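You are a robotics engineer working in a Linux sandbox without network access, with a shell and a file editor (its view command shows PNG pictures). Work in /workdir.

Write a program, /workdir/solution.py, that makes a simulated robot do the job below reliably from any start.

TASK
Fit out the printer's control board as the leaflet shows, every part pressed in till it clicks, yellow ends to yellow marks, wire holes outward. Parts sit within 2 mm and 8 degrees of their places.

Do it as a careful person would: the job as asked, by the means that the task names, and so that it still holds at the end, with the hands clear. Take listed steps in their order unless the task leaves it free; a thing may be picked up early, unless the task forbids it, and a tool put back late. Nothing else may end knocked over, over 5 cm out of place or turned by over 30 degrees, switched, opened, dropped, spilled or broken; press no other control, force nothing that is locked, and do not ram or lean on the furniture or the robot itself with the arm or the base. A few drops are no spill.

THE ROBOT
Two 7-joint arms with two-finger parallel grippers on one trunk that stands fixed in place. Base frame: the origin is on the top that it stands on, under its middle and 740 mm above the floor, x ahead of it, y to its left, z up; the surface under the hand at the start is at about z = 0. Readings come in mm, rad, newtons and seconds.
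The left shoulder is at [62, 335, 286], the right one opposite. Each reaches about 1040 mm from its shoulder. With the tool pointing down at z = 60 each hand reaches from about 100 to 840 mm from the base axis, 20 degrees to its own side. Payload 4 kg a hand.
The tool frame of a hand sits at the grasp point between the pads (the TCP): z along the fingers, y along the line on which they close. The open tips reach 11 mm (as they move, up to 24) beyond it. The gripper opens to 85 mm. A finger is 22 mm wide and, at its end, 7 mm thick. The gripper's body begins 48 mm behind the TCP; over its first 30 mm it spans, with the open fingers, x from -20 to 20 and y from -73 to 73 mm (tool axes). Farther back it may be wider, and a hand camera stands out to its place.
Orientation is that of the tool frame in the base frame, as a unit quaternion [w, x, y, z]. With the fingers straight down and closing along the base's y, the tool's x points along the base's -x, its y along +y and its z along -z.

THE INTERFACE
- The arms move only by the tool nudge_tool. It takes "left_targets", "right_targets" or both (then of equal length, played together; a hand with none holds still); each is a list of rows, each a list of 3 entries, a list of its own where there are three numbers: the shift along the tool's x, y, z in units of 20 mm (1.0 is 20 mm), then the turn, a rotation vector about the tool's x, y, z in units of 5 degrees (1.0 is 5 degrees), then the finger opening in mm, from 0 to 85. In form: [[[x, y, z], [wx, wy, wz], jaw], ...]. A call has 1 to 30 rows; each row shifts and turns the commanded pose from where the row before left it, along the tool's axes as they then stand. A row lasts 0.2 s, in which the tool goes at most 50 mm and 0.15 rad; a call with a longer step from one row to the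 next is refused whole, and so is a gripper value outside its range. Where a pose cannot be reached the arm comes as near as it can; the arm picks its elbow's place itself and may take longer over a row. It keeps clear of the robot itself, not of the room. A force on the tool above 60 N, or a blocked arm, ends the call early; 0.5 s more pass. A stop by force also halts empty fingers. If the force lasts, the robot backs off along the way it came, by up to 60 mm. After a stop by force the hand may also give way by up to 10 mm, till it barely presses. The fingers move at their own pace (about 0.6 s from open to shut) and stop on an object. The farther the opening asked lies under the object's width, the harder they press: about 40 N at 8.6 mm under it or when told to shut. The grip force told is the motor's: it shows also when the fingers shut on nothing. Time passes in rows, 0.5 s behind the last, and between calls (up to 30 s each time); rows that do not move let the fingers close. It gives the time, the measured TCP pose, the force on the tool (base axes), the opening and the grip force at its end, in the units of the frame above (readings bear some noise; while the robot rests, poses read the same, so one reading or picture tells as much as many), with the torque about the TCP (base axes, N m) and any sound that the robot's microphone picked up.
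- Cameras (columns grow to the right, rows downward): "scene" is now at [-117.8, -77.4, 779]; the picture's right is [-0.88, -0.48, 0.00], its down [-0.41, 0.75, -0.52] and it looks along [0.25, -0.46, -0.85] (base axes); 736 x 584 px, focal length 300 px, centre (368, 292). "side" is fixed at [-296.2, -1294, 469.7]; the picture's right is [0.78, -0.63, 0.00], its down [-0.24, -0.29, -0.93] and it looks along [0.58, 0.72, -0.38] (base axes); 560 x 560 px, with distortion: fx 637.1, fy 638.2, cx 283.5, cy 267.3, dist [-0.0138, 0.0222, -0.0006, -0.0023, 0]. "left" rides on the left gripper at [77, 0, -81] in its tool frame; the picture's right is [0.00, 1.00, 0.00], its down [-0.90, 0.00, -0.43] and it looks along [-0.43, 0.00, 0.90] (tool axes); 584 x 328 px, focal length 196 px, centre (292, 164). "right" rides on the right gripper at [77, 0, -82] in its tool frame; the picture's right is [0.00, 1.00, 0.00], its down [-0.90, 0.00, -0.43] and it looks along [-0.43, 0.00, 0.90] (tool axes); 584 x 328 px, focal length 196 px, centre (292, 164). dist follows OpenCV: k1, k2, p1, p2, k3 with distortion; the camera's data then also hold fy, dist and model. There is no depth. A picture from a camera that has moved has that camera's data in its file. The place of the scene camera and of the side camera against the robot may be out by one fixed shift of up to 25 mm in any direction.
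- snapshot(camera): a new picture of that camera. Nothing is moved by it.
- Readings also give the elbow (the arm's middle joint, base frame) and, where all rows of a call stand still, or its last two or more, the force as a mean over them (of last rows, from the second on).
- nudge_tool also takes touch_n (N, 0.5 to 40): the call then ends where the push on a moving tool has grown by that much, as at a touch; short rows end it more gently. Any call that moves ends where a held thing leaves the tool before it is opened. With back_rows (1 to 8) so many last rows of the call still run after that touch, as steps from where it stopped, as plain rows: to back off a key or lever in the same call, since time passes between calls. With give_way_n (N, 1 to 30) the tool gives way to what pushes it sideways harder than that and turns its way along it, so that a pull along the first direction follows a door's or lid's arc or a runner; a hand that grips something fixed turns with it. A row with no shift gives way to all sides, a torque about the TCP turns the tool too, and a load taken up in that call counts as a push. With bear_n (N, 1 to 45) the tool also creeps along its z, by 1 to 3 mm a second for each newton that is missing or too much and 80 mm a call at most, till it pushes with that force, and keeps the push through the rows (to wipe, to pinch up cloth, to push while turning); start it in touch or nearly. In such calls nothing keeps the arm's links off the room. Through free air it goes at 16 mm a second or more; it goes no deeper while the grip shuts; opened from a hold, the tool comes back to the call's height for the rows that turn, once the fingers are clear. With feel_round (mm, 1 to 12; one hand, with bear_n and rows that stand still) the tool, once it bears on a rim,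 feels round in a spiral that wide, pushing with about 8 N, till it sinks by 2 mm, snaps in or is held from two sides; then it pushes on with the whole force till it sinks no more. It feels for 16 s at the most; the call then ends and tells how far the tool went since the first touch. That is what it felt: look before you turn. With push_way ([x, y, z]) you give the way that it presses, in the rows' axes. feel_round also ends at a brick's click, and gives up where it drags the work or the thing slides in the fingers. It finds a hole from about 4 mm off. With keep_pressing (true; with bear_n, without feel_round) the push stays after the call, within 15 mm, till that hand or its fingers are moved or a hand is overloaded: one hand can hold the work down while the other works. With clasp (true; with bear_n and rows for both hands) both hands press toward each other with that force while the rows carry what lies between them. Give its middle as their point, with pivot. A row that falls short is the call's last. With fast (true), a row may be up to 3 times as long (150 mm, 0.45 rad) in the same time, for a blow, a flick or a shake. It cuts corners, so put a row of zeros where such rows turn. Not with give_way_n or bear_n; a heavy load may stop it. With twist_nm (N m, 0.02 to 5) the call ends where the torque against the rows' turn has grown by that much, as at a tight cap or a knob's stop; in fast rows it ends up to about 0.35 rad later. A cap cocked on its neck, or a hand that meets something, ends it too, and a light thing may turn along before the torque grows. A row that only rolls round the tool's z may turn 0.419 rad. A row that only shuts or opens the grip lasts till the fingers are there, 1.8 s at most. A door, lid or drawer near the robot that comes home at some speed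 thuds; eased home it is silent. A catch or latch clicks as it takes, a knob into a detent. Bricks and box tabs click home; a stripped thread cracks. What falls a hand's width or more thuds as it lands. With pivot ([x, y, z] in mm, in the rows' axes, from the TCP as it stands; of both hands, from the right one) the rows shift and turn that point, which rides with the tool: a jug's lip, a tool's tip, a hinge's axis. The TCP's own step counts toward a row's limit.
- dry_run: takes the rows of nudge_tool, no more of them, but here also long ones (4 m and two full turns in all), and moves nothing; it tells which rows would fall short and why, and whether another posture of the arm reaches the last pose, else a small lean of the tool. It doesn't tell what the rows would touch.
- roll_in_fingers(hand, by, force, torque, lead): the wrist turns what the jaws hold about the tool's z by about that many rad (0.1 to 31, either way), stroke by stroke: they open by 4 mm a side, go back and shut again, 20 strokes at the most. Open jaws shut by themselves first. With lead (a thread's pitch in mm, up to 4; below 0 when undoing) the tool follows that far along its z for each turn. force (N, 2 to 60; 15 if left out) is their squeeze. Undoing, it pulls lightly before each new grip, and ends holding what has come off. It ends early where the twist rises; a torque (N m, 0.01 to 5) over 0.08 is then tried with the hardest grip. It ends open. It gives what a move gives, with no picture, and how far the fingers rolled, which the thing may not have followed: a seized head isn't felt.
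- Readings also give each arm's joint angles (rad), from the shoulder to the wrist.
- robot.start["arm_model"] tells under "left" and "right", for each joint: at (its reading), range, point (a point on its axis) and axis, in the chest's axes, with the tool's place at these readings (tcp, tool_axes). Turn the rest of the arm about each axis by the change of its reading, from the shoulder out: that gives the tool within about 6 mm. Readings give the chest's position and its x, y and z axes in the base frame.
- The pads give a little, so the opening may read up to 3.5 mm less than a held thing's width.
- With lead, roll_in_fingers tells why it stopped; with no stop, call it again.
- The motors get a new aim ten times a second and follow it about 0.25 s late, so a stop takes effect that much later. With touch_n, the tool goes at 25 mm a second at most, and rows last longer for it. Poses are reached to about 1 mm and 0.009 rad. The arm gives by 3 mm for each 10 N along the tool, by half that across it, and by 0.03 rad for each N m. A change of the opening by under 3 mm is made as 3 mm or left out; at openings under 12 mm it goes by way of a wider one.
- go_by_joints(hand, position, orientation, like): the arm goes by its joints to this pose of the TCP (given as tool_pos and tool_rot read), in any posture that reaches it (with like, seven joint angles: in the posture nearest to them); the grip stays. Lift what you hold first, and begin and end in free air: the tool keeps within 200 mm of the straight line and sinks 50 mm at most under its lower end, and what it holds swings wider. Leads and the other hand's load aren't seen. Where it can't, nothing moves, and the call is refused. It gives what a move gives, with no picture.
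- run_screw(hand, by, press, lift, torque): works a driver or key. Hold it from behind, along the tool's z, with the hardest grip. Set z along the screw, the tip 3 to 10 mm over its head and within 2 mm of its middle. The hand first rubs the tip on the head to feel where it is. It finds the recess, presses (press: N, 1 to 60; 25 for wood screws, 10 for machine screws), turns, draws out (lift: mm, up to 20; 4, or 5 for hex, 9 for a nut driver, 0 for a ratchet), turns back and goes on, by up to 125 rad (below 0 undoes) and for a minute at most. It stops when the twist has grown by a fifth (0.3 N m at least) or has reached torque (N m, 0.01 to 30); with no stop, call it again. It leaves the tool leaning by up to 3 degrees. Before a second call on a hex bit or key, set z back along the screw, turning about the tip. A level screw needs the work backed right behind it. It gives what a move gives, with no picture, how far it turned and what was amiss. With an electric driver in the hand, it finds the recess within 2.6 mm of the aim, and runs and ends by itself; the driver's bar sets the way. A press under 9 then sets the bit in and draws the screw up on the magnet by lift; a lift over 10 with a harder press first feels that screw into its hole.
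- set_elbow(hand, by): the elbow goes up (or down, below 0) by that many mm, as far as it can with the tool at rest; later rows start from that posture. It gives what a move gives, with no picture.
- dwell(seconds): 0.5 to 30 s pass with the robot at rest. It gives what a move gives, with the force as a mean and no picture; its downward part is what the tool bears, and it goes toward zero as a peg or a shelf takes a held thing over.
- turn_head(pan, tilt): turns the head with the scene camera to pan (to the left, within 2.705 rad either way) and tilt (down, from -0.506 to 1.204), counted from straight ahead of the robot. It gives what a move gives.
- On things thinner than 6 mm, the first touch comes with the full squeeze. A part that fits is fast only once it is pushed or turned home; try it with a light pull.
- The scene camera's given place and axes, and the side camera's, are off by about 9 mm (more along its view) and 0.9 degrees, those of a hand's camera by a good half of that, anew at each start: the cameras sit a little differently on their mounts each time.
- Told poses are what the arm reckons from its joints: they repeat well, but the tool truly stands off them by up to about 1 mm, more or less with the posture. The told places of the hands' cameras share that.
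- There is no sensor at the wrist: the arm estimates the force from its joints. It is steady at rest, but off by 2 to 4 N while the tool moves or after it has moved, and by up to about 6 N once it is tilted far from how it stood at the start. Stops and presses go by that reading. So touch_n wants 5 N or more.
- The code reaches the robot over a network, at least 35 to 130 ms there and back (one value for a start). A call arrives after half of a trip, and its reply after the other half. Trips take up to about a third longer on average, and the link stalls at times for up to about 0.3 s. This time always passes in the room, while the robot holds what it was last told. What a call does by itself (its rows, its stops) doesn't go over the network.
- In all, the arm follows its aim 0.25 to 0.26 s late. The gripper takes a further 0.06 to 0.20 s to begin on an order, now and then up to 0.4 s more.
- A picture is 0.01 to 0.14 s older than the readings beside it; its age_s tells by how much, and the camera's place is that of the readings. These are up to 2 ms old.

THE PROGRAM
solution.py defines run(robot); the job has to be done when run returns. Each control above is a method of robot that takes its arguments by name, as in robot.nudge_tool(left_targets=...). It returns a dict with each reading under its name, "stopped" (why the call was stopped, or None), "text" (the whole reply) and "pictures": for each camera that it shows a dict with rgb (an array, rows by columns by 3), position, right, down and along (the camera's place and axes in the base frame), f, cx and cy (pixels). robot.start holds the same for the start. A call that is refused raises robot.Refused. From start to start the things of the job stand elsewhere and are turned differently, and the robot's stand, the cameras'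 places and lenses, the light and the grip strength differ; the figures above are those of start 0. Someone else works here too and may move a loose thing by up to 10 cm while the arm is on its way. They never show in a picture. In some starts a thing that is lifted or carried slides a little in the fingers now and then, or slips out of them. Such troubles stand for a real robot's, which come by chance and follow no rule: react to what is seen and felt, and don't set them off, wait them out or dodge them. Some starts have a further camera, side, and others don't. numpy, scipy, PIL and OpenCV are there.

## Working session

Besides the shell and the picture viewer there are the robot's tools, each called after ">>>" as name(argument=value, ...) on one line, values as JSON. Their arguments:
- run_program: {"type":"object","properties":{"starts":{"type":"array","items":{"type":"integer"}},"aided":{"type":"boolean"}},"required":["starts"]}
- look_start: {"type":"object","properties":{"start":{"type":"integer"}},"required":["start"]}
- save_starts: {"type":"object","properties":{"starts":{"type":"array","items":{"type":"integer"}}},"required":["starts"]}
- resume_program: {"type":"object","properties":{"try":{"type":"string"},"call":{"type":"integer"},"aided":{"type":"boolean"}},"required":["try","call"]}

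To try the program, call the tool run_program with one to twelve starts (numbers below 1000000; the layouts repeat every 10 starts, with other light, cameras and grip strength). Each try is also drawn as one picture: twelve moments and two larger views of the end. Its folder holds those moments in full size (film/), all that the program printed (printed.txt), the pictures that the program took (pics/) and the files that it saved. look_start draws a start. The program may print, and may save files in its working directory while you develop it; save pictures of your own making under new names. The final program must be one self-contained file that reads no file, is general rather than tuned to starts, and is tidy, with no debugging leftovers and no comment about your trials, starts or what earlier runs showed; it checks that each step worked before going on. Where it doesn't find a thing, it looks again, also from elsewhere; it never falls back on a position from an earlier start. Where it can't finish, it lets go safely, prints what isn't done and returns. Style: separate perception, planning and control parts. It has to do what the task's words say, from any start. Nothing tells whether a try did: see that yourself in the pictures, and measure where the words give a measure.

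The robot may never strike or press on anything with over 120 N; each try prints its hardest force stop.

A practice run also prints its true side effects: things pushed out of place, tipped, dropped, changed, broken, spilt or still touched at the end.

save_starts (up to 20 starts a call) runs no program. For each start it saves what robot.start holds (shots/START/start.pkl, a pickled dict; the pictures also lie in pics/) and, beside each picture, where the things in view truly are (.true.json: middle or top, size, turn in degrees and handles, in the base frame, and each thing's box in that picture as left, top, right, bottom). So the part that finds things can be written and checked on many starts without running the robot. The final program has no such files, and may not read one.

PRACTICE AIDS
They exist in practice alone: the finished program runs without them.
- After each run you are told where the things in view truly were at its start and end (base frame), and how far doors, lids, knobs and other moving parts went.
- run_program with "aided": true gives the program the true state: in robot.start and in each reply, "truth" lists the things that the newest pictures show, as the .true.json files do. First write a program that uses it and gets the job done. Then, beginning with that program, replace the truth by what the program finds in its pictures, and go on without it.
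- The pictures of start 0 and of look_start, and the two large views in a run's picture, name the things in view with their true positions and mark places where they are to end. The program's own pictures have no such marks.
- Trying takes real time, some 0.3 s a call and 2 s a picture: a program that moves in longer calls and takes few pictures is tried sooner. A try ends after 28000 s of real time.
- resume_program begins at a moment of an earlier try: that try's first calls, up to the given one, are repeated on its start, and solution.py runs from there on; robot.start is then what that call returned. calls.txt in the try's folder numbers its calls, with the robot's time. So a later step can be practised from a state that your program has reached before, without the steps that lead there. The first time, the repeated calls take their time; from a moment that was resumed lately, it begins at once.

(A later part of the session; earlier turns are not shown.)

```bash
cd /workdir && cat src/j_work.py; cat src/g_grasp.py
```

```text
# ======================================================================================
# Control: picking, laying down and pressing in
# ======================================================================================

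PROBE_FORCE, FEEL_FORCE, PRESS_FORCE = 15.0, 18.0, 34.0


class Handling:
    """Carries out one move of one part; here with a rough hold, after which the part has to be read anew."""

    def __init__(self, crew, scout, part, move):
        self.crew, self.scout, self.bench = crew, scout, crew.bench
        self.part, self.move, self.kind, self.handle = part, move, part.kind, move.grasp.handle
        self.arm = crew.arms[move.hand]
        self.picked_at = None

    def carry_out(self):
        try:
            self._reach()
            self._take()
            self._bring()
        except MISHAPS:
            if self.arm.load is not None:
                self._put_back()
            if self.part not in self.bench.parts:
                self.scout.lost_at += [self.picked_at[:3, 3], self.arm.tool[:3, 3]]
                self.scout.dropped.append((self.part, self.arm.dropped_near))
            raise

    def _go(self, tool):
        self.crew.go(self.arm.hand, tool)

    def _reach(self):
        """Brings the open fingers to just before the part."""
        if not self.scout.calibrate(self.arm.hand):
            raise Trouble(f'the {self.arm.hand} camera could not be brought over the board')
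        self.crew.park(other_hand(self.arm.hand))
        self.arm.open_to(self.handle.width + 2 * self.move.opening)
        self._go(hover_over(self.part.pose @ self.move.grasp.tool))

    def _get_round(self):
        tool = self.part.pose @ self.move.grasp.tool
        steps = ((3, 26), (2, 20), (1, 14), (0.5, 9), (0, 5), (0, 2), (0, 0))
        left = self.arm.feel_along([shift(0, 0, up) @ tool @ shift(0, 0, -back) for up, back in steps], 11)
        if left > 3.5 and not self.arm.readings['stopped']:
            left = self.arm.feel_along(straight(self.arm.tool, tool, 2), 11)
        if left > 3.5:
            self._let_go_where_it_lies('the fingers did not get round')

    def _take(self):
        self._get_round()
        self.arm.grip(0)
        if self.arm.gap < 3:
            self._let_go_where_it_lies('the fingers closed beside')
        self._lift(np.array([(*apply(inverse(self.arm.tool), self.part.centre), 18)]))

    def _lift(self, load):
        self.picked_at, holder = self.arm.tool, self.bench.holder_round(self.part)
        if holder is not None:
            self._pull_out(holder)
        self.bench.parts.remove(self.part)
        self.arm.load = load
        for way in way_up(self.part, replace(self.bench, holders=[]).clutter()):
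            self.arm.line(shift(way) @ self.arm.tool, 10)

    def _pull_out(self, holder):
        """Draws the part's pins out of a holder, which is light and would come along if it were not held."""
        toward_middle = -np.sign(apply(inverse(holder), self.part.centre)[0]) * holder[:3, 0]
        loose = False
        with contextlib.suppress(NoWay), self.crew.holding_down(other_hand(self.arm.hand), holder, self.part.centre):
            loose = self.arm.work_loose(toward_middle)
        if not loose:
            self._let_go_where_it_lies('the holder did not give up')

    def _let_go_where_it_lies(self, why):
        self.arm.open_to(max(self.arm.gap, self.handle.width + 2 * self.move.opening))
        self.arm.draw_back(hover_over(self.arm.tool))
        trouble = Trouble(f'{why} the {self.part.name}')
        self.part.forget()
        raise trouble

    def _bring(self):
        self._lay_down(self.move.end @ inverse(self.move.start) @ self.picked_at, 0.0)

    def _lay_down(self, tool, floor):
        """Lowers the hand to about this pose, till the part rests at the floor's height, and lets go."""
        self._go(shift(0, 0, 25) @ tool)
        self._lower(tool)
        self.part.pose = tool @ inverse(self.picked_at) @ self.part.pose
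        self.bench.parts.append(self.part)
        self._release(self.move.opening)
        self.part.forget()

    def _lower(self, tool):
        self.arm.feel_along([shift(0, 0, z) @ tool for z in (17, 13, 10, 7, 4.5, 2.5, 1, 0, -0.5)], 10)

    def _put_back(self):
        """Lays the part down where it was taken, or failing that right under the hand."""
        with contextlib.suppress(Trouble):
            self._lay_down(self.picked_at, self.part.hull[:, 2].min())
        with contextlib.suppress(Trouble):
            if self.arm.load is not None:
                self.arm.let_go()
        self.part.forget()

    def _release(self, opening, about=None):
        """Opens the fingers and draws them back; if a pose is given, from evenly round a part that stands there."""
        arm = self.arm
        arm.open_to(max(12.0, self.handle.width + 2 * opening))
        aside = 0 if about is None else apply(inverse(arm.tool) @ about, self.handle.middle)[1]
        if abs(aside) > 0.8:
            arm.line(arm.tool @ shift(0, np.clip(aside, -2.5, 2.5), 0))
        arm.draw_back(hover_over(arm.tool))


class FineHandling(Handling):
    """A move by one of the part's handles, in which its pose is kept track of: to a new rest, or into its seat."""

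    held = first_sound = None

    def _look(self):
        return self.crew.look(self.arm.hand)

    def _tool_for(self, at, height=0.0):
        """The tool pose that has the held part so high over a pose."""
        return shift(0, 0, height) @ at @ inverse(self.held)

    def _confirm(self, least):
        """Refines the lying part's pose from a new view."""
        reading = confirm(self.kind, self.part.pose, self._look(), self.bench.scenery(self.part))
        if reading.explained < least or not same_pose(self.kind, reading.pose, self.part.pose, 4, 10):
            return False
        self.part.pose = reading.pose
        return True

    def _take(self):
        arm, part = self.arm, self.part
        if not self._confirm(0.2):
            part.forget()
            raise Trouble(f'the {self.kind.name} no longer lies as it was seen')
        self._get_round()
        self._confirm(0.2)
        tool = part.pose @ self.move.grasp.tool
        if apart(arm.tool, tool)[0] > 0.7 and not arm.readings['stopped']:
            arm.line(tool, 2, touch_n=10)
        if self.bench.holder_round(part) is not None:
            arm.line(shift(0, 0, -4) @ tool, 0.7, touch_n=7)
            arm.line(shift(0, 0, 0.5) @ arm.tool)
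        self.held = self._squared(inverse(arm.tool) @ part.pose)
        arm.grip(self.handle.width)
        if not -3.6 < arm.gap - self.handle.width < 1.8:
            self._let_go_where_it_lies('the fingers did not close rightly on')
        self._lift(placed(self.kind.balls(), self.held))

    def _squared(self, held):
        """The part's pose in the tool once the pads have closed on its handle."""
        middle, axis = apply(held, self.handle.middle), held[:3, self.handle.axis]
        square = pose(Rotation.align_vectors([np.sign(axis[1]) * EY], [axis])[0].as_matrix())
        return shift(middle * (1, 0, 1)) @ square @ shift(-middle) @ held

    def _read_hold(self):
        """Looks how the part sits in the fingers; tells whether it was seen there."""
        reading = read_in_hand(self.kind, self.handle, self.held, self._look())
        if reading.explained > GOOD_READING:
            self.held, self.arm.load = reading.pose, placed(self.kind.balls(), reading.pose)
        return reading.explained > GOOD_READING

    def _bring(self):
        if self.move.seat:
            self._insert()
        else:
            self._lay_down(self._tool_for(self.move.end), 0.0)

    def _lay_down(self, tool, floor):
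        self._go(shift(0, 0, 25) @ tool)
        if not self.kind.pale:
            self._read_hold()
        self._lower(shift(0, 0, max(floor - apply(tool @ self.held, self.kind.hull)[:, 2].min(), -0.8)) @ tool)
        flat = resting(self.kind, self.arm.tool @ self.held, [0.0], 15)
        self.part.pose = self.arm.tool @ self.held if flat is None else flat
        self.bench.parts.append(self.part)
        self._release(self.move.opening)
        if flat is None or not self.part.sure or not self._confirm(GOOD_READING):
            self.part.forget()

    def _insert(self):
        arm = self.arm
        self._check_hold()
        self.first_sound = len(arm.sounds)
        goal = self._aim()
        free = arm.force
        with contextlib.suppress(Slipped):
            self._press_home(goal, min(len(self.part.failures), 2))
            if not self._clicked():
                arm.ease(free)
        if not self._clicked():
            arm.draw_back(shift(0, 0, 32) @ arm.tool)
            raise Trouble(f'the {self.kind.name} did not click in')
        clutter, arm.load = self.bench.clutter(), None
        self.part.pose, self.part.seat, self.part.checked = self.move.end, self.move.seat, False
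        self.bench.parts.append(self.part)
        arm.ease(free)
        self._release(release_opening(arm.tool, self.handle.width, clutter), goal)

    def _check_hold(self):
        """Shows the held part to the camera against plain ground, and makes sure that it can still be seated so."""
        arm, middle = self.arm, apply(self.held, self.kind.middle)
        poses = (tool for ground in self.bench.backdrops(self.kind) for tool in itertools.islice(
            showing_poses(self.crew.motion(arm.hand), arm.camera.mount, self._tool_for(self.move.end, 60), middle, ground), 0, 8, 4))
        for tool in poses:
            with contextlib.suppress(NoWay):
                self._go(tool)
                if self._read_hold():
                    break
        if not has_room(self._tool_for(self.move.end), self.handle.width, self.bench.clutter(), -1.0):
            raise Trouble(f'the {self.kind.name} has slid too far in the fingers')

    def _aim(self):
        """Brings the part to just over its seat, as the camera shows the board; gives the seat's pose."""
        arm, travel, board = self.arm, self.kind.travel, self.bench.board
        in_board, goal = inverse(board) @ self.move.end, self.move.end
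        self._go(self._tool_for(goal, travel + 24))
        for heights in ((19, 14, 10, 7), (5,)):
            view = self._look()
            view = without(view, Solids.of(self.kind.shape, view.tool @ self.held).corners(), 4)
            goal = locate_board(self.bench.board_shape(), board, view, np.array(self.move.seat.place)) @ in_board
            arm.feel_along([self._tool_for(goal, travel + z) for z in heights], 11)
        for z in (3.2, 1.5):
            if not arm.readings['stopped']:
                arm.line(self._tool_for(goal, travel + z), touch_n=11)
        return goal

    def _offset(self, goal):
        """How far the part is beside its seat, and how far its pins are in."""
        x, y, z = (inverse(goal) @ self.arm.tool @ self.held)[:3, 3]
        return np.hypot(x, y), self.kind.travel - z

    def _clicked(self):
        sounds = ''.join(self.arm.sounds[self.first_sound:])
        return sounds.rfind('snap') > sounds.rfind('pop')

    def _press_home(self, goal, attempt):
        """Presses lightly, feels for the holes if the pins stand on the rim, and presses hard only once they are in."""
        arm, travel = self.arm, self.kind.travel
        if self._clicked() or self._offset(goal)[1] < -3.5:
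            return
        arm.press(PROBE_FORCE, 4)
        aside, depth = self._offset(goal)
        if not self._clicked() and aside < 3 and -2.5 < depth < 1.7:
            arm.press(FEEL_FORCE, 3, feel_round=2 + 0.5 * attempt)
        for force in (PRESS_FORCE, PRESS_FORCE + 3 * attempt):
            aside, depth = self._offset(goal)
            pins_in = aside < (3.2 if depth > 4 else 1.9 + 0.5 * attempt) and 1.3 - 0.4 * attempt < depth < travel + 4
            if pins_in and not self._clicked():
                arm.press(force, max(travel - depth, 1))


# ======================================================================================
# The job
# ======================================================================================

class Job:
    """Fills the board's seats in the leaflet's order."""

    PATIENCE = 24

    def __init__(self, robot):
        self.bench = Bench(stepped_block(OPEN_ZONE[1] + 5, -2000, 2000))
        self.crew = Crew(robot, self.bench)
        self.scout = Scout(self.crew, self.bench, robot.start['pictures']['scene'])
        self.spent = dict.fromkeys(leaflet_seats(), 0)

    def work(self):
        self.scout.survey()
        shoulder = self.crew.arms[self.scout.main].chain.shoulder
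        order = sorted(self.spent, key=lambda seat: (seat.step, abs(apply(self.bench.board, seat.place)[1] - shoulder[1])))
        self.spent = dict.fromkeys(order, 0)
        while seat := self._next_seat():
            self.spent[seat] += 1
            try:
                self._next_move(seat)
            except MISHAPS as trouble:
                print(f'{seat.label}: {trouble}')
                self.crew.parked.clear()
                self.spent[seat] += self.PATIENCE // 2 if isinstance(trouble, NotFound) else 2

    def _next_seat(self):
        """The first open seat, once the finished steps have been looked over; all of them if a part was heard to pop out."""
        popped, self.crew.sounds[:] = 'pop' in ''.join(self.crew.sounds), []
        for part in self.bench.seated():
            part.checked &= not popped
        while True:
            seat = next((seat for seat, spent in self.spent.items() if spent < self.PATIENCE and not self.bench.is_filled(seat)), None)
            due = [part for part in self.bench.seated() if not part.checked and (popped or not seat or part.seat.step != seat.step)]
            if not due:
                return seat
            self.scout.check_seats([part for part in due if part.seat.step == due[0].seat.step])

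    def _planner(self, planner, part, *more):
        motions = {hand: self.crew.motion(hand, True) for hand in HANDS}
        costs = {hand: np.inf if hand in self.scout.blind else 1.2 * (hand != self.scout.main) + (not arm.camera.calibrated)
                 for hand, arm in self.crew.arms.items()}
        return planner(self.bench, motions, costs, part, *more)

    def _next_move(self, seat):
        self.scout.look_for_dropped()
        part, goal = self.scout.find(seat.kind), self.bench.board @ seat.pose
        if part.kind and same_pose(seat.kind, part.pose, goal, 1.2, 5):
            part.pose, part.seat, part.checked = goal, seat, False
            return
        part, move = self._choose_move(part, seat)
        try:
            (Handling if move.rough else FineHandling)(self.crew, self.scout, part, move).carry_out()
        except MISHAPS:
            part.failures.append(move)
            raise

    def _choose_move(self, part, seat):
        """The part's next move; if it offers no hold, that of a neighbour that may be in its way."""
        def gap(other):
            return other.solids().clearance(np.r_[part.centre, 0], 999)[()]
        neighbours = sorted((other for other in self.bench.loose() if other is not part and gap(other) < 110), key=gap)
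        move = self._own_move(part, seat, False)
        for other in neighbours[:3]:
            if not move and not other.checked and other in self.bench.parts:
                self.scout.inspect(other)
        move = move or part in self.bench.parts and self._own_move(part, seat, True)
        if move:
            return part, move
        for other in neighbours:
            if other.kind and other.checked and other in self.bench.parts:
                move = self._planner(MovePlanner, other, next(own for own in self.spent if own.kind is other.kind)).move_aside()
                if move:
                    return other, move
        part.forget()
        part.failures.append(None)
        raise Trouble(f'no grasp was found for the {seat.kind.name}')

    def _own_move(self, part, seat, or_rough):
        """A move by a handle; a rough one first where the part is hard to read or to take where it lies."""
        def fine():
            return self._planner(MovePlanner, part, seat).next_move() if part.kind is seat.kind else None

        def rough():
            return None if part.long else self._planner(ShiftPlanner, part).next_move()
        failed_here = sum(move is not None and apart(move.start, part.pose)[0] < 20 for move in part.failures)
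        cramped = self.bench.clutter(part).clearance(np.r_[part.centre, 0])[()] < 25
        if not part.kind or failed_here % 3 == 2 or (cramped and not part.sure and not failed_here):
            return rough() or fine()
        return fine() or (rough() if or_rough else None)

    def finish(self):
        """Takes both hands clear and tells what is left undone."""
        self.crew.parked.clear()
        for hand, arm in self.crew.arms.items():
            with contextlib.suppress(*MISHAPS):
                if arm.load is not None:
                    arm.let_go()
                self.crew.park(hand)
        undone = [f'{seat.label} ({seat.kind.name})' for seat in self.spent if not self.bench.is_filled(seat)]
        print('Not fitted: ' + ', '.join(undone) if undone else 'All parts are fitted.')


def run(robot):
    job = Job(robot)
    try:
        job.work()
    except MISHAPS as trouble:
        print(f'Stopped: {trouble}')
    finally:
        job.finish()


# ======================================================================================
# Planning: grasps
# ======================================================================================

CELL = 0.4
ACROSS, ALONG = np.arange(-17, 17.01, CELL), np.arange(-8, 24, CELL)
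BOX_EDGES = np.array([(a, b) for a in range(8) for b in range(a) if a ^ b in (1, 2, 4)])
APPROACHES = np.arange(0, 360, 4)
MOST_TILT = 70


def grip_frame(handle, approach):
    """Tool axes at the handle's middle, in the part's frame."""
    y = np.eye(3)[handle.axis]
    z = turn(y, approach)[:3, :3] @ (EX if handle.axis == 2 else -EZ)
    return pose(np.c_[np.cross(y, z), y, z], handle.middle)


def sections(corners, near, far):
    """Outlines (x, z) of what boxes have between y = near and y = far."""
    a, b = corners[:, BOX_EDGES[:, 0]], corners[:, BOX_EDGES[:, 1]]
    run = b[..., 1] - a[..., 1]
    cuts = np.sort((np.array([near, far]) - a[..., 1:2]) / np.where(np.abs(run) < 1e-6, 1e-6, run)[..., None])
    inside = (cuts[..., 1] > 0) & (cuts[..., 0] < 1)
    points = (a[:, :, None] + np.clip(cuts, 0, 1)[..., None] * (b - a)[:, :, None])[..., ::2]
    return [cv2.convexHull(p[keep].reshape(-1, 2).astype(np.float32))[:, 0] for p, keep in zip(points, inside) if keep.any()]


class PadMap:
    """For one way of closing, maps over the pad's place: its middle line ACROSS and its tip ALONG the tool."""

    ORIGIN = np.array([ACROSS[0] - 16, ALONG[0] - 42])
    SIZE = (int((np.ptp(ALONG) + 47) / CELL), int((np.ptp(ACROSS) + 32) / CELL))
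    PAD = (int(PAD_WIDTH / CELL), int(PAD_LENGTH / CELL))

    @classmethod
    def paint(cls, outlines, approach):
        image = np.zeros(cls.SIZE, np.uint8)
        rot = turn(EY, -approach)[:3:2, :3:2]
        for outline in outlines:
            points = (outline @ rot.T - cls.ORIGIN) / CELL * 8
            cv2.fillConvexPoly(image, np.rint(points).astype(np.int32), 1, cv2.LINE_8, 3)
        return image

    @classmethod
    def _cut(cls, image):
        left, top = np.rint((np.array([ACROSS[0], ALONG[0]]) - cls.ORIGIN) / CELL).astype(int)
        return image[top:top + len(ALONG), left:left + len(ACROSS)]

    @classmethod
    def clearance(cls, outlines, approach):
        distance = cv2.distanceTransform(1 - cls.paint(outlines, approach), cv2.DIST_L2, 3) * CELL
        kernel = np.ones(cls.PAD[::-1], np.uint8)
        return np.minimum(cls._cut(cv2.erode(distance, kernel, anchor=(cls.PAD[0] // 2, cls.PAD[1] - 1))), 4.0)

    @classmethod
    def sums(cls, image):
        anchor = (cls.PAD[0] // 2, cls.PAD[1] - 1)
        return cls._cut(cv2.boxFilter(image.astype(np.float32), -1, cls.PAD, anchor=anchor, normalize=False)) * CELL ** 2


def finger_outlines(handle, corners, opening, first=0.4):
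    """Outlines of the boxes (corners in the part's frame) that lie in the way of either finger."""
    corners = apply(inverse(grip_frame(handle, 0)), corners)
    near, far = handle.width / 2 + first, handle.width / 2 + opening + PAD_THICK + 0.8
    return sections(corners, near, far) + sections(corners, -far, -near)


@dataclass
class Grasp:
    """Where the tool is in the part's frame when the fingers hold it."""
    handle: Handle
    tool: np.ndarray
    cost: float
    margins: tuple = ()

    def flipped(self):
        return Grasp(self.handle, self.tool @ turn(EZ, 180), self.cost, self.margins)


@functools.lru_cache(maxsize=None)
def hold_cost(kind, handle, approach):
    """How poorly the pads would hold, for each of their places."""
    frame = inverse(grip_frame(handle, 0))
    face = sections(apply(frame, np.where(CORNER_BITS, handle.high, handle.low))[None], -1, 1)
    image = PadMap.paint(face, approach)
    area = PadMap.sums(image)
    own = PadMap.clearance(finger_outlines(handle, kind.shape.corners, 3), approach)
    cost = 60 / (area + 1) + 0.02 * np.abs(ACROSS) + margin_cost(own + 0.3)
    return np.where(area > 9, cost, np.inf).astype(np.float16)


def margin_cost(margin):
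    return np.where(margin > 0.5, 1.5 * np.maximum(2.2 - margin, 0) ** 2 - 0.05 * margin + 0.2, np.inf)


def tilt_of(tool):
    return np.degrees(np.arccos(np.clip(-tool[..., 2, 2], -1, 1)))


def grasps(kind, ends, fitted=None):
    """The grasps that suit a part at all of the ends, best first. An end is (pose, solids, opening).

    If the last end is a seat, `fitted` gives the parts on the board, which the fingers should keep well off.
    """
    def in_the_way(handle, at, solids, opening, margin=0.0):
        corners = solids.near(apply(at, handle.middle), 60).corners(margin)
        return finger_outlines(handle, apply(inverse(at), corners), opening, -0.5)
    found = []
    for handle in kind.handles:
        lever = np.linalg.norm((handle.middle - kind.weight_at)[:2])
        tilts = np.array([[tilt_of(at @ grip_frame(handle, a)) for a in APPROACHES] for at, _, _ in ends])
        usable = np.flatnonzero(tilts.max(0) <= MOST_TILT)
        if not len(usable) or (fitted and lever > 20):
            continue
        flaws = lever / 80 + (8 if fitted and handle.shallow else 0)
        outlines = [in_the_way(handle, *end) for end in ends]
        neighbours = fitted and in_the_way(handle, ends[-1][0], fitted, ends[-1][2], 1.0)
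        for i in usable:
            margins = [PadMap.clearance(o, APPROACHES[i]) for o in outlines]
            cost = hold_cost(kind, handle, APPROACHES[i]) + sum(margin_cost(m) for m in margins)
            if neighbours:
                cost = cost + 0.6 * np.maximum(3.5 - PadMap.clearance(neighbours, APPROACHES[i]), 0) ** 2
            row, column = np.unravel_index(cost.argmin(), cost.shape)
            if np.isfinite(cost[row, column]):
                tool = grip_frame(handle, APPROACHES[i]) @ shift(ACROSS[column], 0, ALONG[row] - tip_reach(handle.width))
                found.append(Grasp(handle, tool, cost[row, column] + flaws + ((tilts[:, i] / 60) ** 2).sum(),
                                   tuple(m[row, column] for m in margins)))
    return sorted(found, key=lambda grasp: grasp.cost)
```

```bash
cd /workdir && cat src/h_control.py; cat dev/hook.py; cat dev/extra_base.py; cat dev/extra_resume.py
```

```text
# ======================================================================================
# Control: moving an arm
# ======================================================================================

class Trouble(Exception):
    """A step did not go as planned."""


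class NoWay(Trouble):
    """An arm did not get to a pose."""


class NotFound(Trouble):
    """A part was looked for in vain."""


class Slipped(Trouble):
    """A held part left the fingers, or toppled between them."""


MISHAPS = (Trouble, ValueError, cv2.error)
STEADYING_FORCE = 45.0


class Arm:
    """One arm: its readings, its camera and its plain moves.

    Rows count from the commanded pose, round which the measured one scatters; `aim` is the estimate of it.
    """

    def __init__(self, robot, readings, sounds, hand):
        self.robot, self.readings, self.sounds, self.hand = robot, readings, sounds, hand
        self.chain = Chain(robot.start['arm_model'][hand], np.array(readings['chest position']))
        self.aim, self.jaw = self.tool, min(85.0, self.gap)
        self.load = self.held_gap = None
        self.dropped_near = self.tool[:3, 3]
        self.camera = HandCamera(hand)

    def _reading(self, name):
        return np.array(self.readings[f'{self.hand}_{name}'], float)

    @property
    def tool(self):
        w, x, y, z = self._reading('tool_rot')
        return pose(Rotation.from_quat([x, y, z, w]).as_matrix(), self._reading('tool_pos'))

    @property
    def joints(self):
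        return self._reading('joint angles')

    @property
    def gap(self):
        return float(self._reading('finger_gap'))

    @property
    def force(self):
        return self._reading('wrist_force')

    def balls(self):
        """The whole arm as balls."""
        hand = hand_balls(self.gap)
        links = self.chain.link_balls(self.chain.forward(self.joints)[0])[0]
        return np.vstack([self.chain.column, links, placed(hand[hand[:, 3] > 7], self.tool)])

    def _call(self, control, **arguments):
        start = self.tool
        try:
            reply = getattr(self.robot, control)(**arguments)
        except self.robot.Refused as refusal:
            raise NoWay(f'{control} was refused: {refusal}') from None
        self.readings.update(reply)
        self.aim = self.tool
        self.sounds.append(str(reply.get('heard') or ''))
        if self.load is not None and self.gap < min(self.held_gap - 1.8, self.jaw + 2.5):
            load, self.load = self.load, None
            self.grip(0)
            self.load, self.dropped_near = load if self.gap > 3 else None, (start + self.tool)[:3, 3] / 2
            raise Slipped(f'the {self.hand} hand lost ' + ('its part' if self.load is None else 'its hold'))
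        return reply

    def _targets(self, steps):
        """Steps are poses, each relative to the one before."""
        return {f'{self.hand}_targets': [[(v[:3] / 20).tolist(), (np.degrees(v[3:]) / 5).tolist(), float(self.jaw)]
                                         for v in map(untwist, steps)]}

    def can_follow(self, tools):
        try:
            return 'short' not in self.robot.dry_run(**self._targets([inverse(a) @ b for a, b in zip([self.aim, *tools], tools)]))['text']
        except self.robot.Refused:
            return False

    def run_rows(self, steps, **options):
        aim = functools.reduce(np.matmul, steps, self.aim)
        reply = self._call('nudge_tool', **self._targets(steps), **options)
        if not reply['stopped'] and 'bear_n' not in options and max(apart(aim, self.tool)) < 1.6:
            self.aim = blend(aim, self.tool, 0.4)
        return reply

    def follow(self, tools, **options):
        """Goes through the poses, one row each."""
        for i in range(0, len(tools), 30):
            part = [self.aim, *tools[i:i + 30]]
            reply = self.run_rows([inverse(a) @ b for a, b in zip(part, part[1:])], **options)
            if reply['stopped']:
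                break
        return reply

    def line(self, goal, step=45.0, **options):
        return self.follow(straight(self.tool, goal, step), **options)

    def feel_along(self, tools, force):
        """Goes through the poses up to a touch, which counts once it is felt twice. Gives the way that is left."""
        stopped = self.follow(tools, touch_n=force)['stopped']
        if stopped and apart(self.tool, tools[-1])[0] > 1.5:
            nearest = np.argmin([apart(self.tool, tool)[0] for tool in tools])
            self.line(blend(self.tool, tools[0], min(1, 2 / (apart(self.tool, tools[0])[0] + 0.1))))
            self.follow(tools[nearest:], touch_n=force)
        return apart(self.tool, tools[-1])[0]

    def swing(self, postures):
        """Goes through the postures by the joints, in steps short enough to be taken straight."""
        for goal in postures:
            for q in self.chain.split(self.joints, goal):
                reply = self._go_by_joints(q)
                if reply['stopped'] or np.abs(self.joints - q).max() > 0.45 or apart(self.tool, self.chain.forward(q)[2][0])[0] > 25:
                    raise Trouble(f'the {self.hand} arm did not get to its posture: {reply["stopped"]}')

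    def _go_by_joints(self, q):
        """Where the robot refuses this, the tool is led along the same way row by row."""
        tools = self.chain.forward(np.linspace(self.joints, q, 9)[1:])[2]
        x, y, z, w = Rotation.from_matrix(tools[-1, :3, :3]).as_quat().tolist()
        try:
            return self._call('go_by_joints', hand=self.hand, position=tools[-1, :3, 3].tolist(),
                              orientation=[w, x, y, z], like=q.tolist())
        except NoWay:
            return self.follow(through([self.tool, *tools]))

    def hold_elbow_up(self, height):
        """In rows the arm picks its elbow's place itself; this lifts the elbow where it has sunk far under a height."""
        sunk = height - self.chain.forward(self.joints)[0][0, 3, 2]
        if sunk > 45:
            self._call('set_elbow', hand=self.hand, by=float(sunk))

    def open_to(self, gap):
        self.jaw, self.load = float(np.clip(gap, 0, 85)), None
        for _ in range(2):
            if abs(self.gap - self.jaw) > 1.5:
                self.run_rows([np.eye(4)] * 2)

    def grip(self, width):
        self.jaw = max(0.0, width - 10.0)
        self.run_rows([np.eye(4)] * 3)
        self.held_gap = self.gap

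    def press(self, force, travel, **options):
        """Pushes down over about so many mm; the push is slanted against the way that the arm gives."""
        way = -unit(travel * EZ + self.chain.give(self.joints) @ EZ * max(force - self.force[2], 0))
        return self.run_rows([np.eye(4)] * 4, bear_n=force, push_way=(way @ self.tool[:3, :3]).tolist(), **options)

    def ease(self, free):
        """Takes back the push that a press has left. `free` is the force that is read in free air."""
        for _ in range(3):
            if np.linalg.norm(self.force - free) > 6:
                self.line(shift(0.85 * self.chain.give(self.joints) @ (self.force - free)) @ self.tool, 10)

    def work_loose(self, way):
        """Slides what the fingers hold along a level way under a light pull, then pulls harder. Tells whether it came up."""
        start, asked = self.tool[:3, 3], np.zeros(3)
        for _ in range(18):
            moved, pull = self.tool[:3, 3] - start, -self.force
            if self.gap < self.held_gap - 3:
                return False
            if moved[2] > 9 and pull[2] < 7:
                return True
            if max(pull @ way, pull[2]) > 30:
                break
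            sliding = moved @ way < 13
            step = 4.5 * way * sliding + 3 * EZ * (pull[2] < 9 or not sliding)
            asked += step
            self.run_rows([shift(step @ self.tool[:3, :3]), np.eye(4), np.eye(4)])
        self.line(shift(moved * (1, 1, 0) - asked) @ self.tool, 8)
        return False

    def draw_back(self, goal):
        """Goes slowly to a pose out of touch, also where the commanded pose lay off the measured one."""
        for _ in range(3):
            if apart(self.tool, goal)[0] > 3:
                self.line(goal, 8)

    def let_go(self):
        """Lowers what the hand holds till it touches down, and leaves it there."""
        self.line(shift(0, 0, 12 - self.tool[2, 3]) @ self.tool, 6, touch_n=9)
        self.dropped_near = self.tool[:3, 3]
        self.open_to(self.gap + 2 * PICK_OPENING)
        self.draw_back(hover_over(self.tool))

    def look(self, robot_balls):
        picture = self.robot.snapshot(camera=self.hand)['pictures'][self.hand]
        return self.camera.view(picture, self.tool, self.gap, robot_balls)


def other_hand(hand):
    return HANDS[hand == HANDS[0]]


class Crew:
    """Both arms. One works while the other waits out on its own side."""

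    def __init__(self, robot, bench):
        readings = dict(robot.start)
        self.bench, self.sounds = bench, []
        self.arms = {hand: Arm(robot, readings, self.sounds, hand) for hand in HANDS}
        self.parked = set()

    def motion(self, hand, foreseen=False):
        """The planner for one arm; if `foreseen`, with the other arm taken to be out of the way."""
        arm, other = self.arms[hand], self.arms[other_hand(hand)]
        balls = other.chain.column if foreseen and other.hand not in self.parked else other.balls()
        return Motion(arm.chain, self.bench.furniture, self.bench.clutter(), np.vstack([balls, HEAD_POST]), arm.gap, arm.load)

    def look(self, hand):
        arm, other = self.arms[hand], self.arms[other_hand(hand)]
        return arm.look(np.vstack([arm.chain.column, arm.chain.heel, other.balls(), other.chain.heel, HEAD_POST]))

    def go(self, hand, goal):
        self.park(other_hand(hand))
        self.parked.discard(hand)
        self._travel(hand, goal)

    def park(self, hand):
        if hand in self.parked:
            return
        arm = self.arms[hand]
        side = np.sign(arm.chain.shoulder[1])
        poses = [shift(170, side * 740, 380) @ tool_pointing(azimuth, 0) for azimuth in range(0, 360, 90)]
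        motion = self.motion(hand)
        for goal in sorted(poses, key=lambda at: apart(at, arm.tool)[1] / 90 + motion.awkwardness(at))[:3]:
            with contextlib.suppress(NoWay):
                self._travel(hand, goal)
                break
        self.parked.add(hand)

    @contextlib.contextmanager
    def holding_down(self, hand, holder, point):
        """While this lasts, one hand presses a holder on the bench. The other one stays where it is."""
        arm = self.arms[hand]
        arm.open_to(0)
        self.parked.discard(hand)
        try:
            for tool in steadying_poses(self.motion(hand), holder, point)[:20:4]:
                with contextlib.suppress(NoWay):
                    self._travel(hand, shift(0, 0, 25) @ tool)
                    break
            else:
                raise NoWay(f'the {hand} hand could not be brought over the holder')
            arm.line(shift(0, 0, 1) @ tool, 4, touch_n=10)
            arm.press(STEADYING_FORCE, 4, keep_pressing=True)
            try:
                yield
            finally:
                arm.draw_back(shift(0, 0, 25) @ tool)
        finally:
            self.park(hand)

    def _carry(self, hand, goal):
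        """Takes a held part to the goal by a low way, if there is one from whose end the arm can go on down."""
        arm = self.arms[hand]
        for route in Carriage(self.motion(hand), self.bench.board).ways(arm.tool, arm.joints, goal):
            points, _, tools = arm.chain.forward(route[1:])
            tools[-1] = goal
            if arm.can_follow([*tools, shift(0, 0, -30) @ goal]):
                for stage in np.array_split(np.arange(len(tools)), len(tools) // 7 + 1):
                    if arm.follow(through([arm.tool, *tools[stage]]))['stopped']:
                        return False
                    arm.hold_elbow_up(points[stage[-1], 3, 2])
                return max(apart(arm.tool, goal)) < 3
        return False

    def _travel(self, hand, goal):
        arm, trouble = self.arms[hand], None
        for _ in range(3):
            if arm.load is not None and self._carry(hand, goal):
                return
            motion = self.motion(hand)
            legs = motion.plan(arm.tool, arm.joints, goal)
            if legs is None:
                if motion.way_out(arm.tool, arm.joints) or arm.tool[2, 3] > 300:
                    break
                arm.line(shift(0, 0, 40) @ arm.tool, 8, touch_n=10)
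                continue
            try:
                for how, way in legs:
                    if how == 'swing':
                        arm.swing(way)
                    elif max(apart(arm.tool, way)) > 0.5 and arm.line(way)['stopped']:
                        raise Trouble(f'the {hand} arm was stopped: {arm.readings["stopped"]}')
            except Slipped:
                raise
            except Trouble as stop:
                trouble = stop
            if max(apart(arm.tool, goal)) < 3:
                return
        raise NoWay(f'the {hand} hand found no way to {goal[:3, 3].round()}' + (f' ({trouble})' if trouble else ''))
import time,sys,traceback,builtins,resource
exec(open('/workdir/dev/store.py').read())
np.set_printoptions(precision=1,suppress=True,linewidth=200)
_F=open('log.txt','w');_T0=time.time();_S={'v':0,'d':0,'calls':0,'truth':None,'t':0}
DEG=np.r_[1,1,1,57.3,57.3,57.3]
def L(*a): builtins.print(*a,file=_F,flush=True)
def print(*a):
    L('!!!',*a);_S['n']=_S.get('n',0)+1
    if str(a[0]).startswith(('Not fit','All parts','Stopped','real','Traceback')) or 'Error' in str(a[0]): builtins.print(*[str(x)[-400:] for x in a],flush=True)
def D(name,o):
    _S['d']+=1;n=f'd{_S["d"]:03d}_{name}';dump(n+'.pkl',o);return n
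def _vn(v):
    e=_RGB.get(id(v.rgb));return e[0] if e else -1
def _who():
    f=sys._getframe(2);o=[]
    while f and len(o)<2:
        n=f.f_code.co_name
        if n not in('g','look','_look','run_rows','follow','line','_call','w','_go_by_joints','_travel','go','_go'): o.append(n)
        f=f.f_back
    return '<'.join(o)
def _truth(p):
    if not _S['truth']: return ''
    t=min(_S['truth'],key=lambda t:np.linalg.norm(np.array(t['centre'])-p));return f"TRUE {t['name']} d{np.array(t['centre'])-p} yaw{t.get('yaw')} tilt{t.get('tilt')}"
class _Robot:
    def __init__(s,r): s.r=r;s.start=r.start;s.Refused=r.Refused
    def __getattr__(s,name):
        def g(**kw):
            _S['calls']+=1
            try: r=getattr(s.r,name)(**kw)
            except s.r.Refused as e: L('    REFUSED',name,str(e)[:200]);raise
            if name=='dry_run': 'short' in r['text'] and L('    DRY',r['text'][:110]);return r
            if name=='snapshot': _S['truth']=r.get('truth');_S['pic']=r['pictures'][kw['camera']]['rgb'];return r
            h=kw.get('hand') or ('left' if 'left_targets' in kw else 'right');rows=kw.get(h+'_targets',[]);_S['t']=r['t']
            opt={k:v for k,v in kw.items() if k in('touch_n','bear_n','feel_round')}
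            odd={k:v for k,v in r.items() if k not in('pictures','text','truth','t','stopped','stops so far') and not k.startswith(('left','right','chest','head'))}
            L(f'    #{_S["calls"]} {r["t"]:.0f} {name[:2]}{len(rows) or ""} {h[0]}',np.array(r[h+'_tool_pos']),'F',np.array(r[h+'_wrist_force']),'g',r[h+'_finger_gap'],opt or '',r['stopped'] or '',odd or '',_who())
            return r
        return g
def wrap(owner,name,after):
    f=owner[name] if isinstance(owner,dict) else getattr(owner,name)
    def w(*a,**k):
        t=time.process_time();r=f(*a,**k);after(r,time.process_time()-t,*a,**k);return r
    if isinstance(owner,dict): owner[name]=w
    else: setattr(owner,name,w)
def _look(v,t,arm,balls):
    _S['v']+=1;_RGB[id(v.rgb)]=(_S['v'],weakref.ref(v.rgb));tag=_who()
    pickle.dump({**v.__dict__,'rgb':cv2.imencode('.png',_S['pic'])[1],'grey':arm.camera.grey,'free':np.packbits(v.free>0),'truth':_S['truth'],'tag':tag},open(f'v{_S["v"]:03d}.pkl','wb'))
    L(f'   view {_S["v"]} {tag}')
wrap(Arm,'look',_look)
G=globals()
wrap(G,'calibrate',lambda r,t,*a:L('  CAL',D('cal',(a,r)),untwist(inverse(CAMERA_MOUNT)@r[0])*DEG,'board',untwist(r[1])*DEG,r[2],f'{t:.1f}s'))
def _rec(R,t,blobs,kinds,levels,leaning,scenery):
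    c=apply(R[0].pose,R[0].kind.middle)
    L('  REC',D('rec',((blobs,kinds,levels,leaning,scenery),R)),[_vn(b.view) for b in blobs],'lean'*leaning,c,'up',R[0].pose[2,:3],[(r.kind.name[:8],round(float(r.explained),2),round(r.cost)) for r in R],f'{t:.1f}s',_truth(c))
wrap(G,'recognise',_rec)
def _con(r,t,kind,at,v,scenery):
    c=apply(r.pose,kind.middle);L('  CONF',D('conf',((kind,at,v,scenery),r)),_vn(v),c-apply(at,kind.middle),f'{apart(at,r.pose)[1]:.1f}deg expl {r.explained:.2f}',_truth(c))
wrap(G,'confirm',_con)
def _hand(r,t,kind,handle,held,v):
    d=np.r_[apply(r.pose,kind.middle)-apply(held,kind.middle),untwist(r.pose@inverse(held))[3:]]*DEG
    L('  HAND',D('hand',((kind,handle,held,v),r)),_vn(v),d,f'expl {r.explained:.2f} {t:.1f}s',_truth(apply(v.tool@held,kind.middle)))
wrap(G,'read_in_hand',_hand)
def _seat(r,t,kind,goal,V,scenery):
    p,O=r;L('  SEAT',D('seat',((kind,goal,V,scenery),r)),kind.name[:8],[_vn(v) for v in V],f'expl {p.explained:.2f}',[(*np.round(apart(goal@shift(kind.middle),o.pose@shift(kind.middle)),1).tolist(),round(float(o.cost/p.cost),2)) for o in O],f'{t:.1f}s',_truth(apply(goal,kind.middle)))
wrap(G,'read_in_seat',_seat)
wrap(G,'hole_evidence',lambda r,t,k,at,v:L('   HOLES',_vn(v),round(r,2)))
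wrap(G,'locate_board',lambda r,t,s,b,v,p:L('  BOARD',_vn(v),untwist(inverse(b@shift(p))@r@shift(p))*DEG,f'{t:.1f}s'))
def _mv(m,t,P):
    n=D('plan',(P.bench,P.motions,P.hand_costs,P.part,P.seat,m))
    if m is None: return L(' MOVE none',n,P.kind.name,P.part.centre,f'{t:.1f}s')
    L(' MOVE',n,P.seat.label,P.kind.name,P.part.centre,m.hand,f'h{P.kind.handles.index(m.grasp.handle)} tilt {tilt_of(m.start@m.grasp.tool):.0f}>{tilt_of(m.end@m.grasp.tool):.0f} cost {m.cost:.1f}',np.array(m.grasp.margins),'SEAT' if m.seat else m.end[:2,3],f'{t:.1f}s','pad',apply(inverse(m.grasp.tool),m.grasp.handle.middle))
wrap(MovePlanner,'next_move',_mv);wrap(MovePlanner,'move_aside',_mv)
def _plan(r,t,m,tool,q,goal):
    if r is None: L('  NOWAY',D('way',(m,tool,q,goal)),f'{t:.1f}s')
wrap(Motion,'plan',_plan)
def _sur(r,t,s):
    L(' SURVEY',D('sur',(s.bench,s.top)),[h[:2,3] for h in s.bench.holders])
    for p in s.bench.parts: k=max(p.likeness,key=p.likeness.get);L('     ',p.centre,p.size,k.name,round(p.likeness[k],2))
wrap(Scout,'survey',_sur)
wrap(Scout,'lose',lambda r,t,s,p:L('  LOST',p.centre))
_press=Arm.press
def press(s,*a,**k):
    t0=s.tool;r=_press(s,*a,**k);L('  PRESS',s.tool[:3,3]-t0[:3,3],f'{apart(t0,s.tool)[1]:.1f}deg',r.get('heard'),r['stopped']);return r
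Arm.press=press
if os.path.exists('/workdir/dev/extra.py'): exec(open('/workdir/dev/extra.py').read())
_run=run
def run(robot):
    try: _run(_Robot(robot))
    except Exception: print(traceback.format_exc()[-900:])
    print(f'real {_S.get("n",1)-1} troubles {time.time()-_T0:.0f}s cpu {time.process_time():.0f}s sim {_S["t"]:.0f}s views {_S["v"]} calls {_S["calls"]} mem {resource.getrusage(0).ru_maxrss//1024}')

_cy=Crew._carry
def _c(s,hand,goal):
    t=time.process_time();a=s.arms[hand];t0=a.tool;ok=_cy(s,hand,goal);L('    CARRY',ok,f'{apart(t0,goal)[0]:.0f}mm {apart(t0,goal)[1]:.0f}deg {time.process_time()-t:.1f}s',a.joints.round(1).tolist());return ok
Crew._carry=_c
wrap(FineHandling,'_offset',lambda r,t,s,g:L('   depth',np.round(r[1],1),'at',untwist(inverse(g)@s.arm.tool@s.held)*DEG))
_rel=Handling._release
def _r(s,o,about=None):
    if about is not None: L('   final',untwist(inverse(about)@s.arm.tool@s.held)*DEG,'open',o)
    _rel(s,o,about)
Handling._release=_r
wrap(G,'way_up',lambda r,t,*a:len(r)>1 and L('   WAYUP',r[0],f'{t:.1f}s'))
def _sh(m,t,P):
    n=D('shift',(P.bench,P.motions,P.hand_costs,P.part,m))
    if m is None: return L(' MOVE rough none',n,P.part.name,P.part.centre,f'{t:.1f}s')
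    L(' MOVE rough',n,P.part.name,P.part.centre,m.hand,f'tilt {tilt_of(m.start@m.grasp.tool):.0f} w {m.grasp.handle.width:.1f} cost {m.cost:.1f}',m.end[:2,3],f'{t:.1f}s',_truth(P.part.centre))
wrap(ShiftPlanner,'next_move',_sh)
LIMIT=3300
_nm=Job._next_move
def _n(s,seat):
    if time.time()-_T0>LIMIT: raise RuntimeError('time limit')
    if s.spent[seat]>13: s.spent[seat]=99
    try: _nm(s,seat)
    except (ValueError,cv2.error): print(traceback.format_exc()[-900:]);raise
Job._next_move=_n
_gj=Arm._go_by_joints
def _g(s,q):
    q0=s.joints;n=_S['calls'];r=_gj(s,q)
    if _S['calls']>n+1 or np.abs(s.joints-q).max()>0.45: L('    JOINTS',s.hand,'refused' if _S['calls']>n+1 else 'other',q0.round(2).tolist(),q.round(2).tolist(),s.joints.round(2).tolist(),s.gap)
    return r
Arm._go_by_joints=_g
_he=Arm.hold_elbow_up
def _h(s,height):
    z=s.chain.forward(s.joints)[0][0,3,2];t=s.tool;_he(s,height);L(f'    ELBOW plan {height:.0f} was {z:.0f} now {s.chain.forward(s.joints)[0][0,3,2]:.0f} tool {apart(t,s.tool)[0]:.1f}')
Arm.hold_elbow_up=_h
wrap(FineHandling,'_offset',lambda r,t,s,g:L('   depth',np.round(r[1],1),'at',untwist(inverse(g)@s.arm.tool@s.held)*DEG))
_rel=Handling._release
def _r(s,o,about=None):
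    if about is not None: L('   final',untwist(inverse(about)@s.arm.tool@s.held)*DEG,'open',o)
    _rel(s,o,about)
Handling._release=_r
wrap(G,'way_up',lambda r,t,*a:len(r)>1 and L('   WAYUP',r[0],f'{t:.1f}s'))
def _sh(m,t,P):
    n=D('shift',(P.bench,P.motions,P.hand_costs,P.part,m))
    if m is None: return L(' MOVE rough none',n,P.part.name,P.part.centre,f'{t:.1f}s')
    L(' MOVE rough',n,P.part.name,P.part.centre,m.hand,f'tilt {tilt_of(m.start@m.grasp.tool):.0f} w {m.grasp.handle.width:.1f} cost {m.cost:.1f}',m.end[:2,3],f'{t:.1f}s',_truth(P.part.centre))
wrap(ShiftPlanner,'next_move',_sh)
LIMIT=3300
_nm=Job._next_move
def _n(s,seat):
    if time.time()-_T0>LIMIT: raise RuntimeError('time limit')
    if s.spent[seat]>13: s.spent[seat]=99
    try: _nm(s,seat)
    except (ValueError,cv2.error): print(traceback.format_exc()[-900:]);raise
Job._next_move=_n
_gj=Arm._go_by_joints
def _g(s,q):
    q0=s.joints;n=_S['calls'];r=_gj(s,q)
    if _S['calls']>n+1 or np.abs(s.joints-q).max()>0.45: L('    JOINTS',s.hand,'refused' if _S['calls']>n+1 else 'other',q0.round(2).tolist(),q.round(2).tolist(),s.joints.round(2).tolist(),s.gap)
    return r
Arm._go_by_joints=_g

# ---- experiment: resume with steps <= DONE fitted
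DONE=4
_cal0=Scout.calibrate
def _cal(s,hand):
    if not s.bench.seated():
        for seat in JOB.spent:
            if seat.step<=DONE: s.bench.parts.append(Part(s.bench.board@seat.pose,kind=seat.kind,seat=seat,checked=True,size=np.zeros(2),likeness={k:0. for k in KINDS}))
    r=_cal0(s,hand)
    for p in s.bench.seated(): p.pose=s.bench.board@p.seat.pose
    return r
Scout.calibrate=_cal
_w0=Job.work
def _w(s):
    G['JOB']=s
    s.spent={k:(99 if k.step>DONE+1 else 0) for k in s.spent}
    _w0(s)
Job.work=_w
def _ns(s): return next((x for x in s.spent if x.label=='RADIO' and not s.bench.is_filled(x) and s.spent[x]<12),None)
Job._next_seat=_ns
_j0=Job.__init__
def _j(s,robot):
    robot.start=dict(robot.start)
    robot.start['pictures']={'scene':robot.r.snapshot(camera='scene')['pictures']['scene']}
    if 'arm_model' not in robot.start: robot.start['arm_model']=pickle.load(open('/workdir/shots/0/start.pkl','rb'))['arm_model']
    _j0(s,robot)
Job.__init__=_j
```

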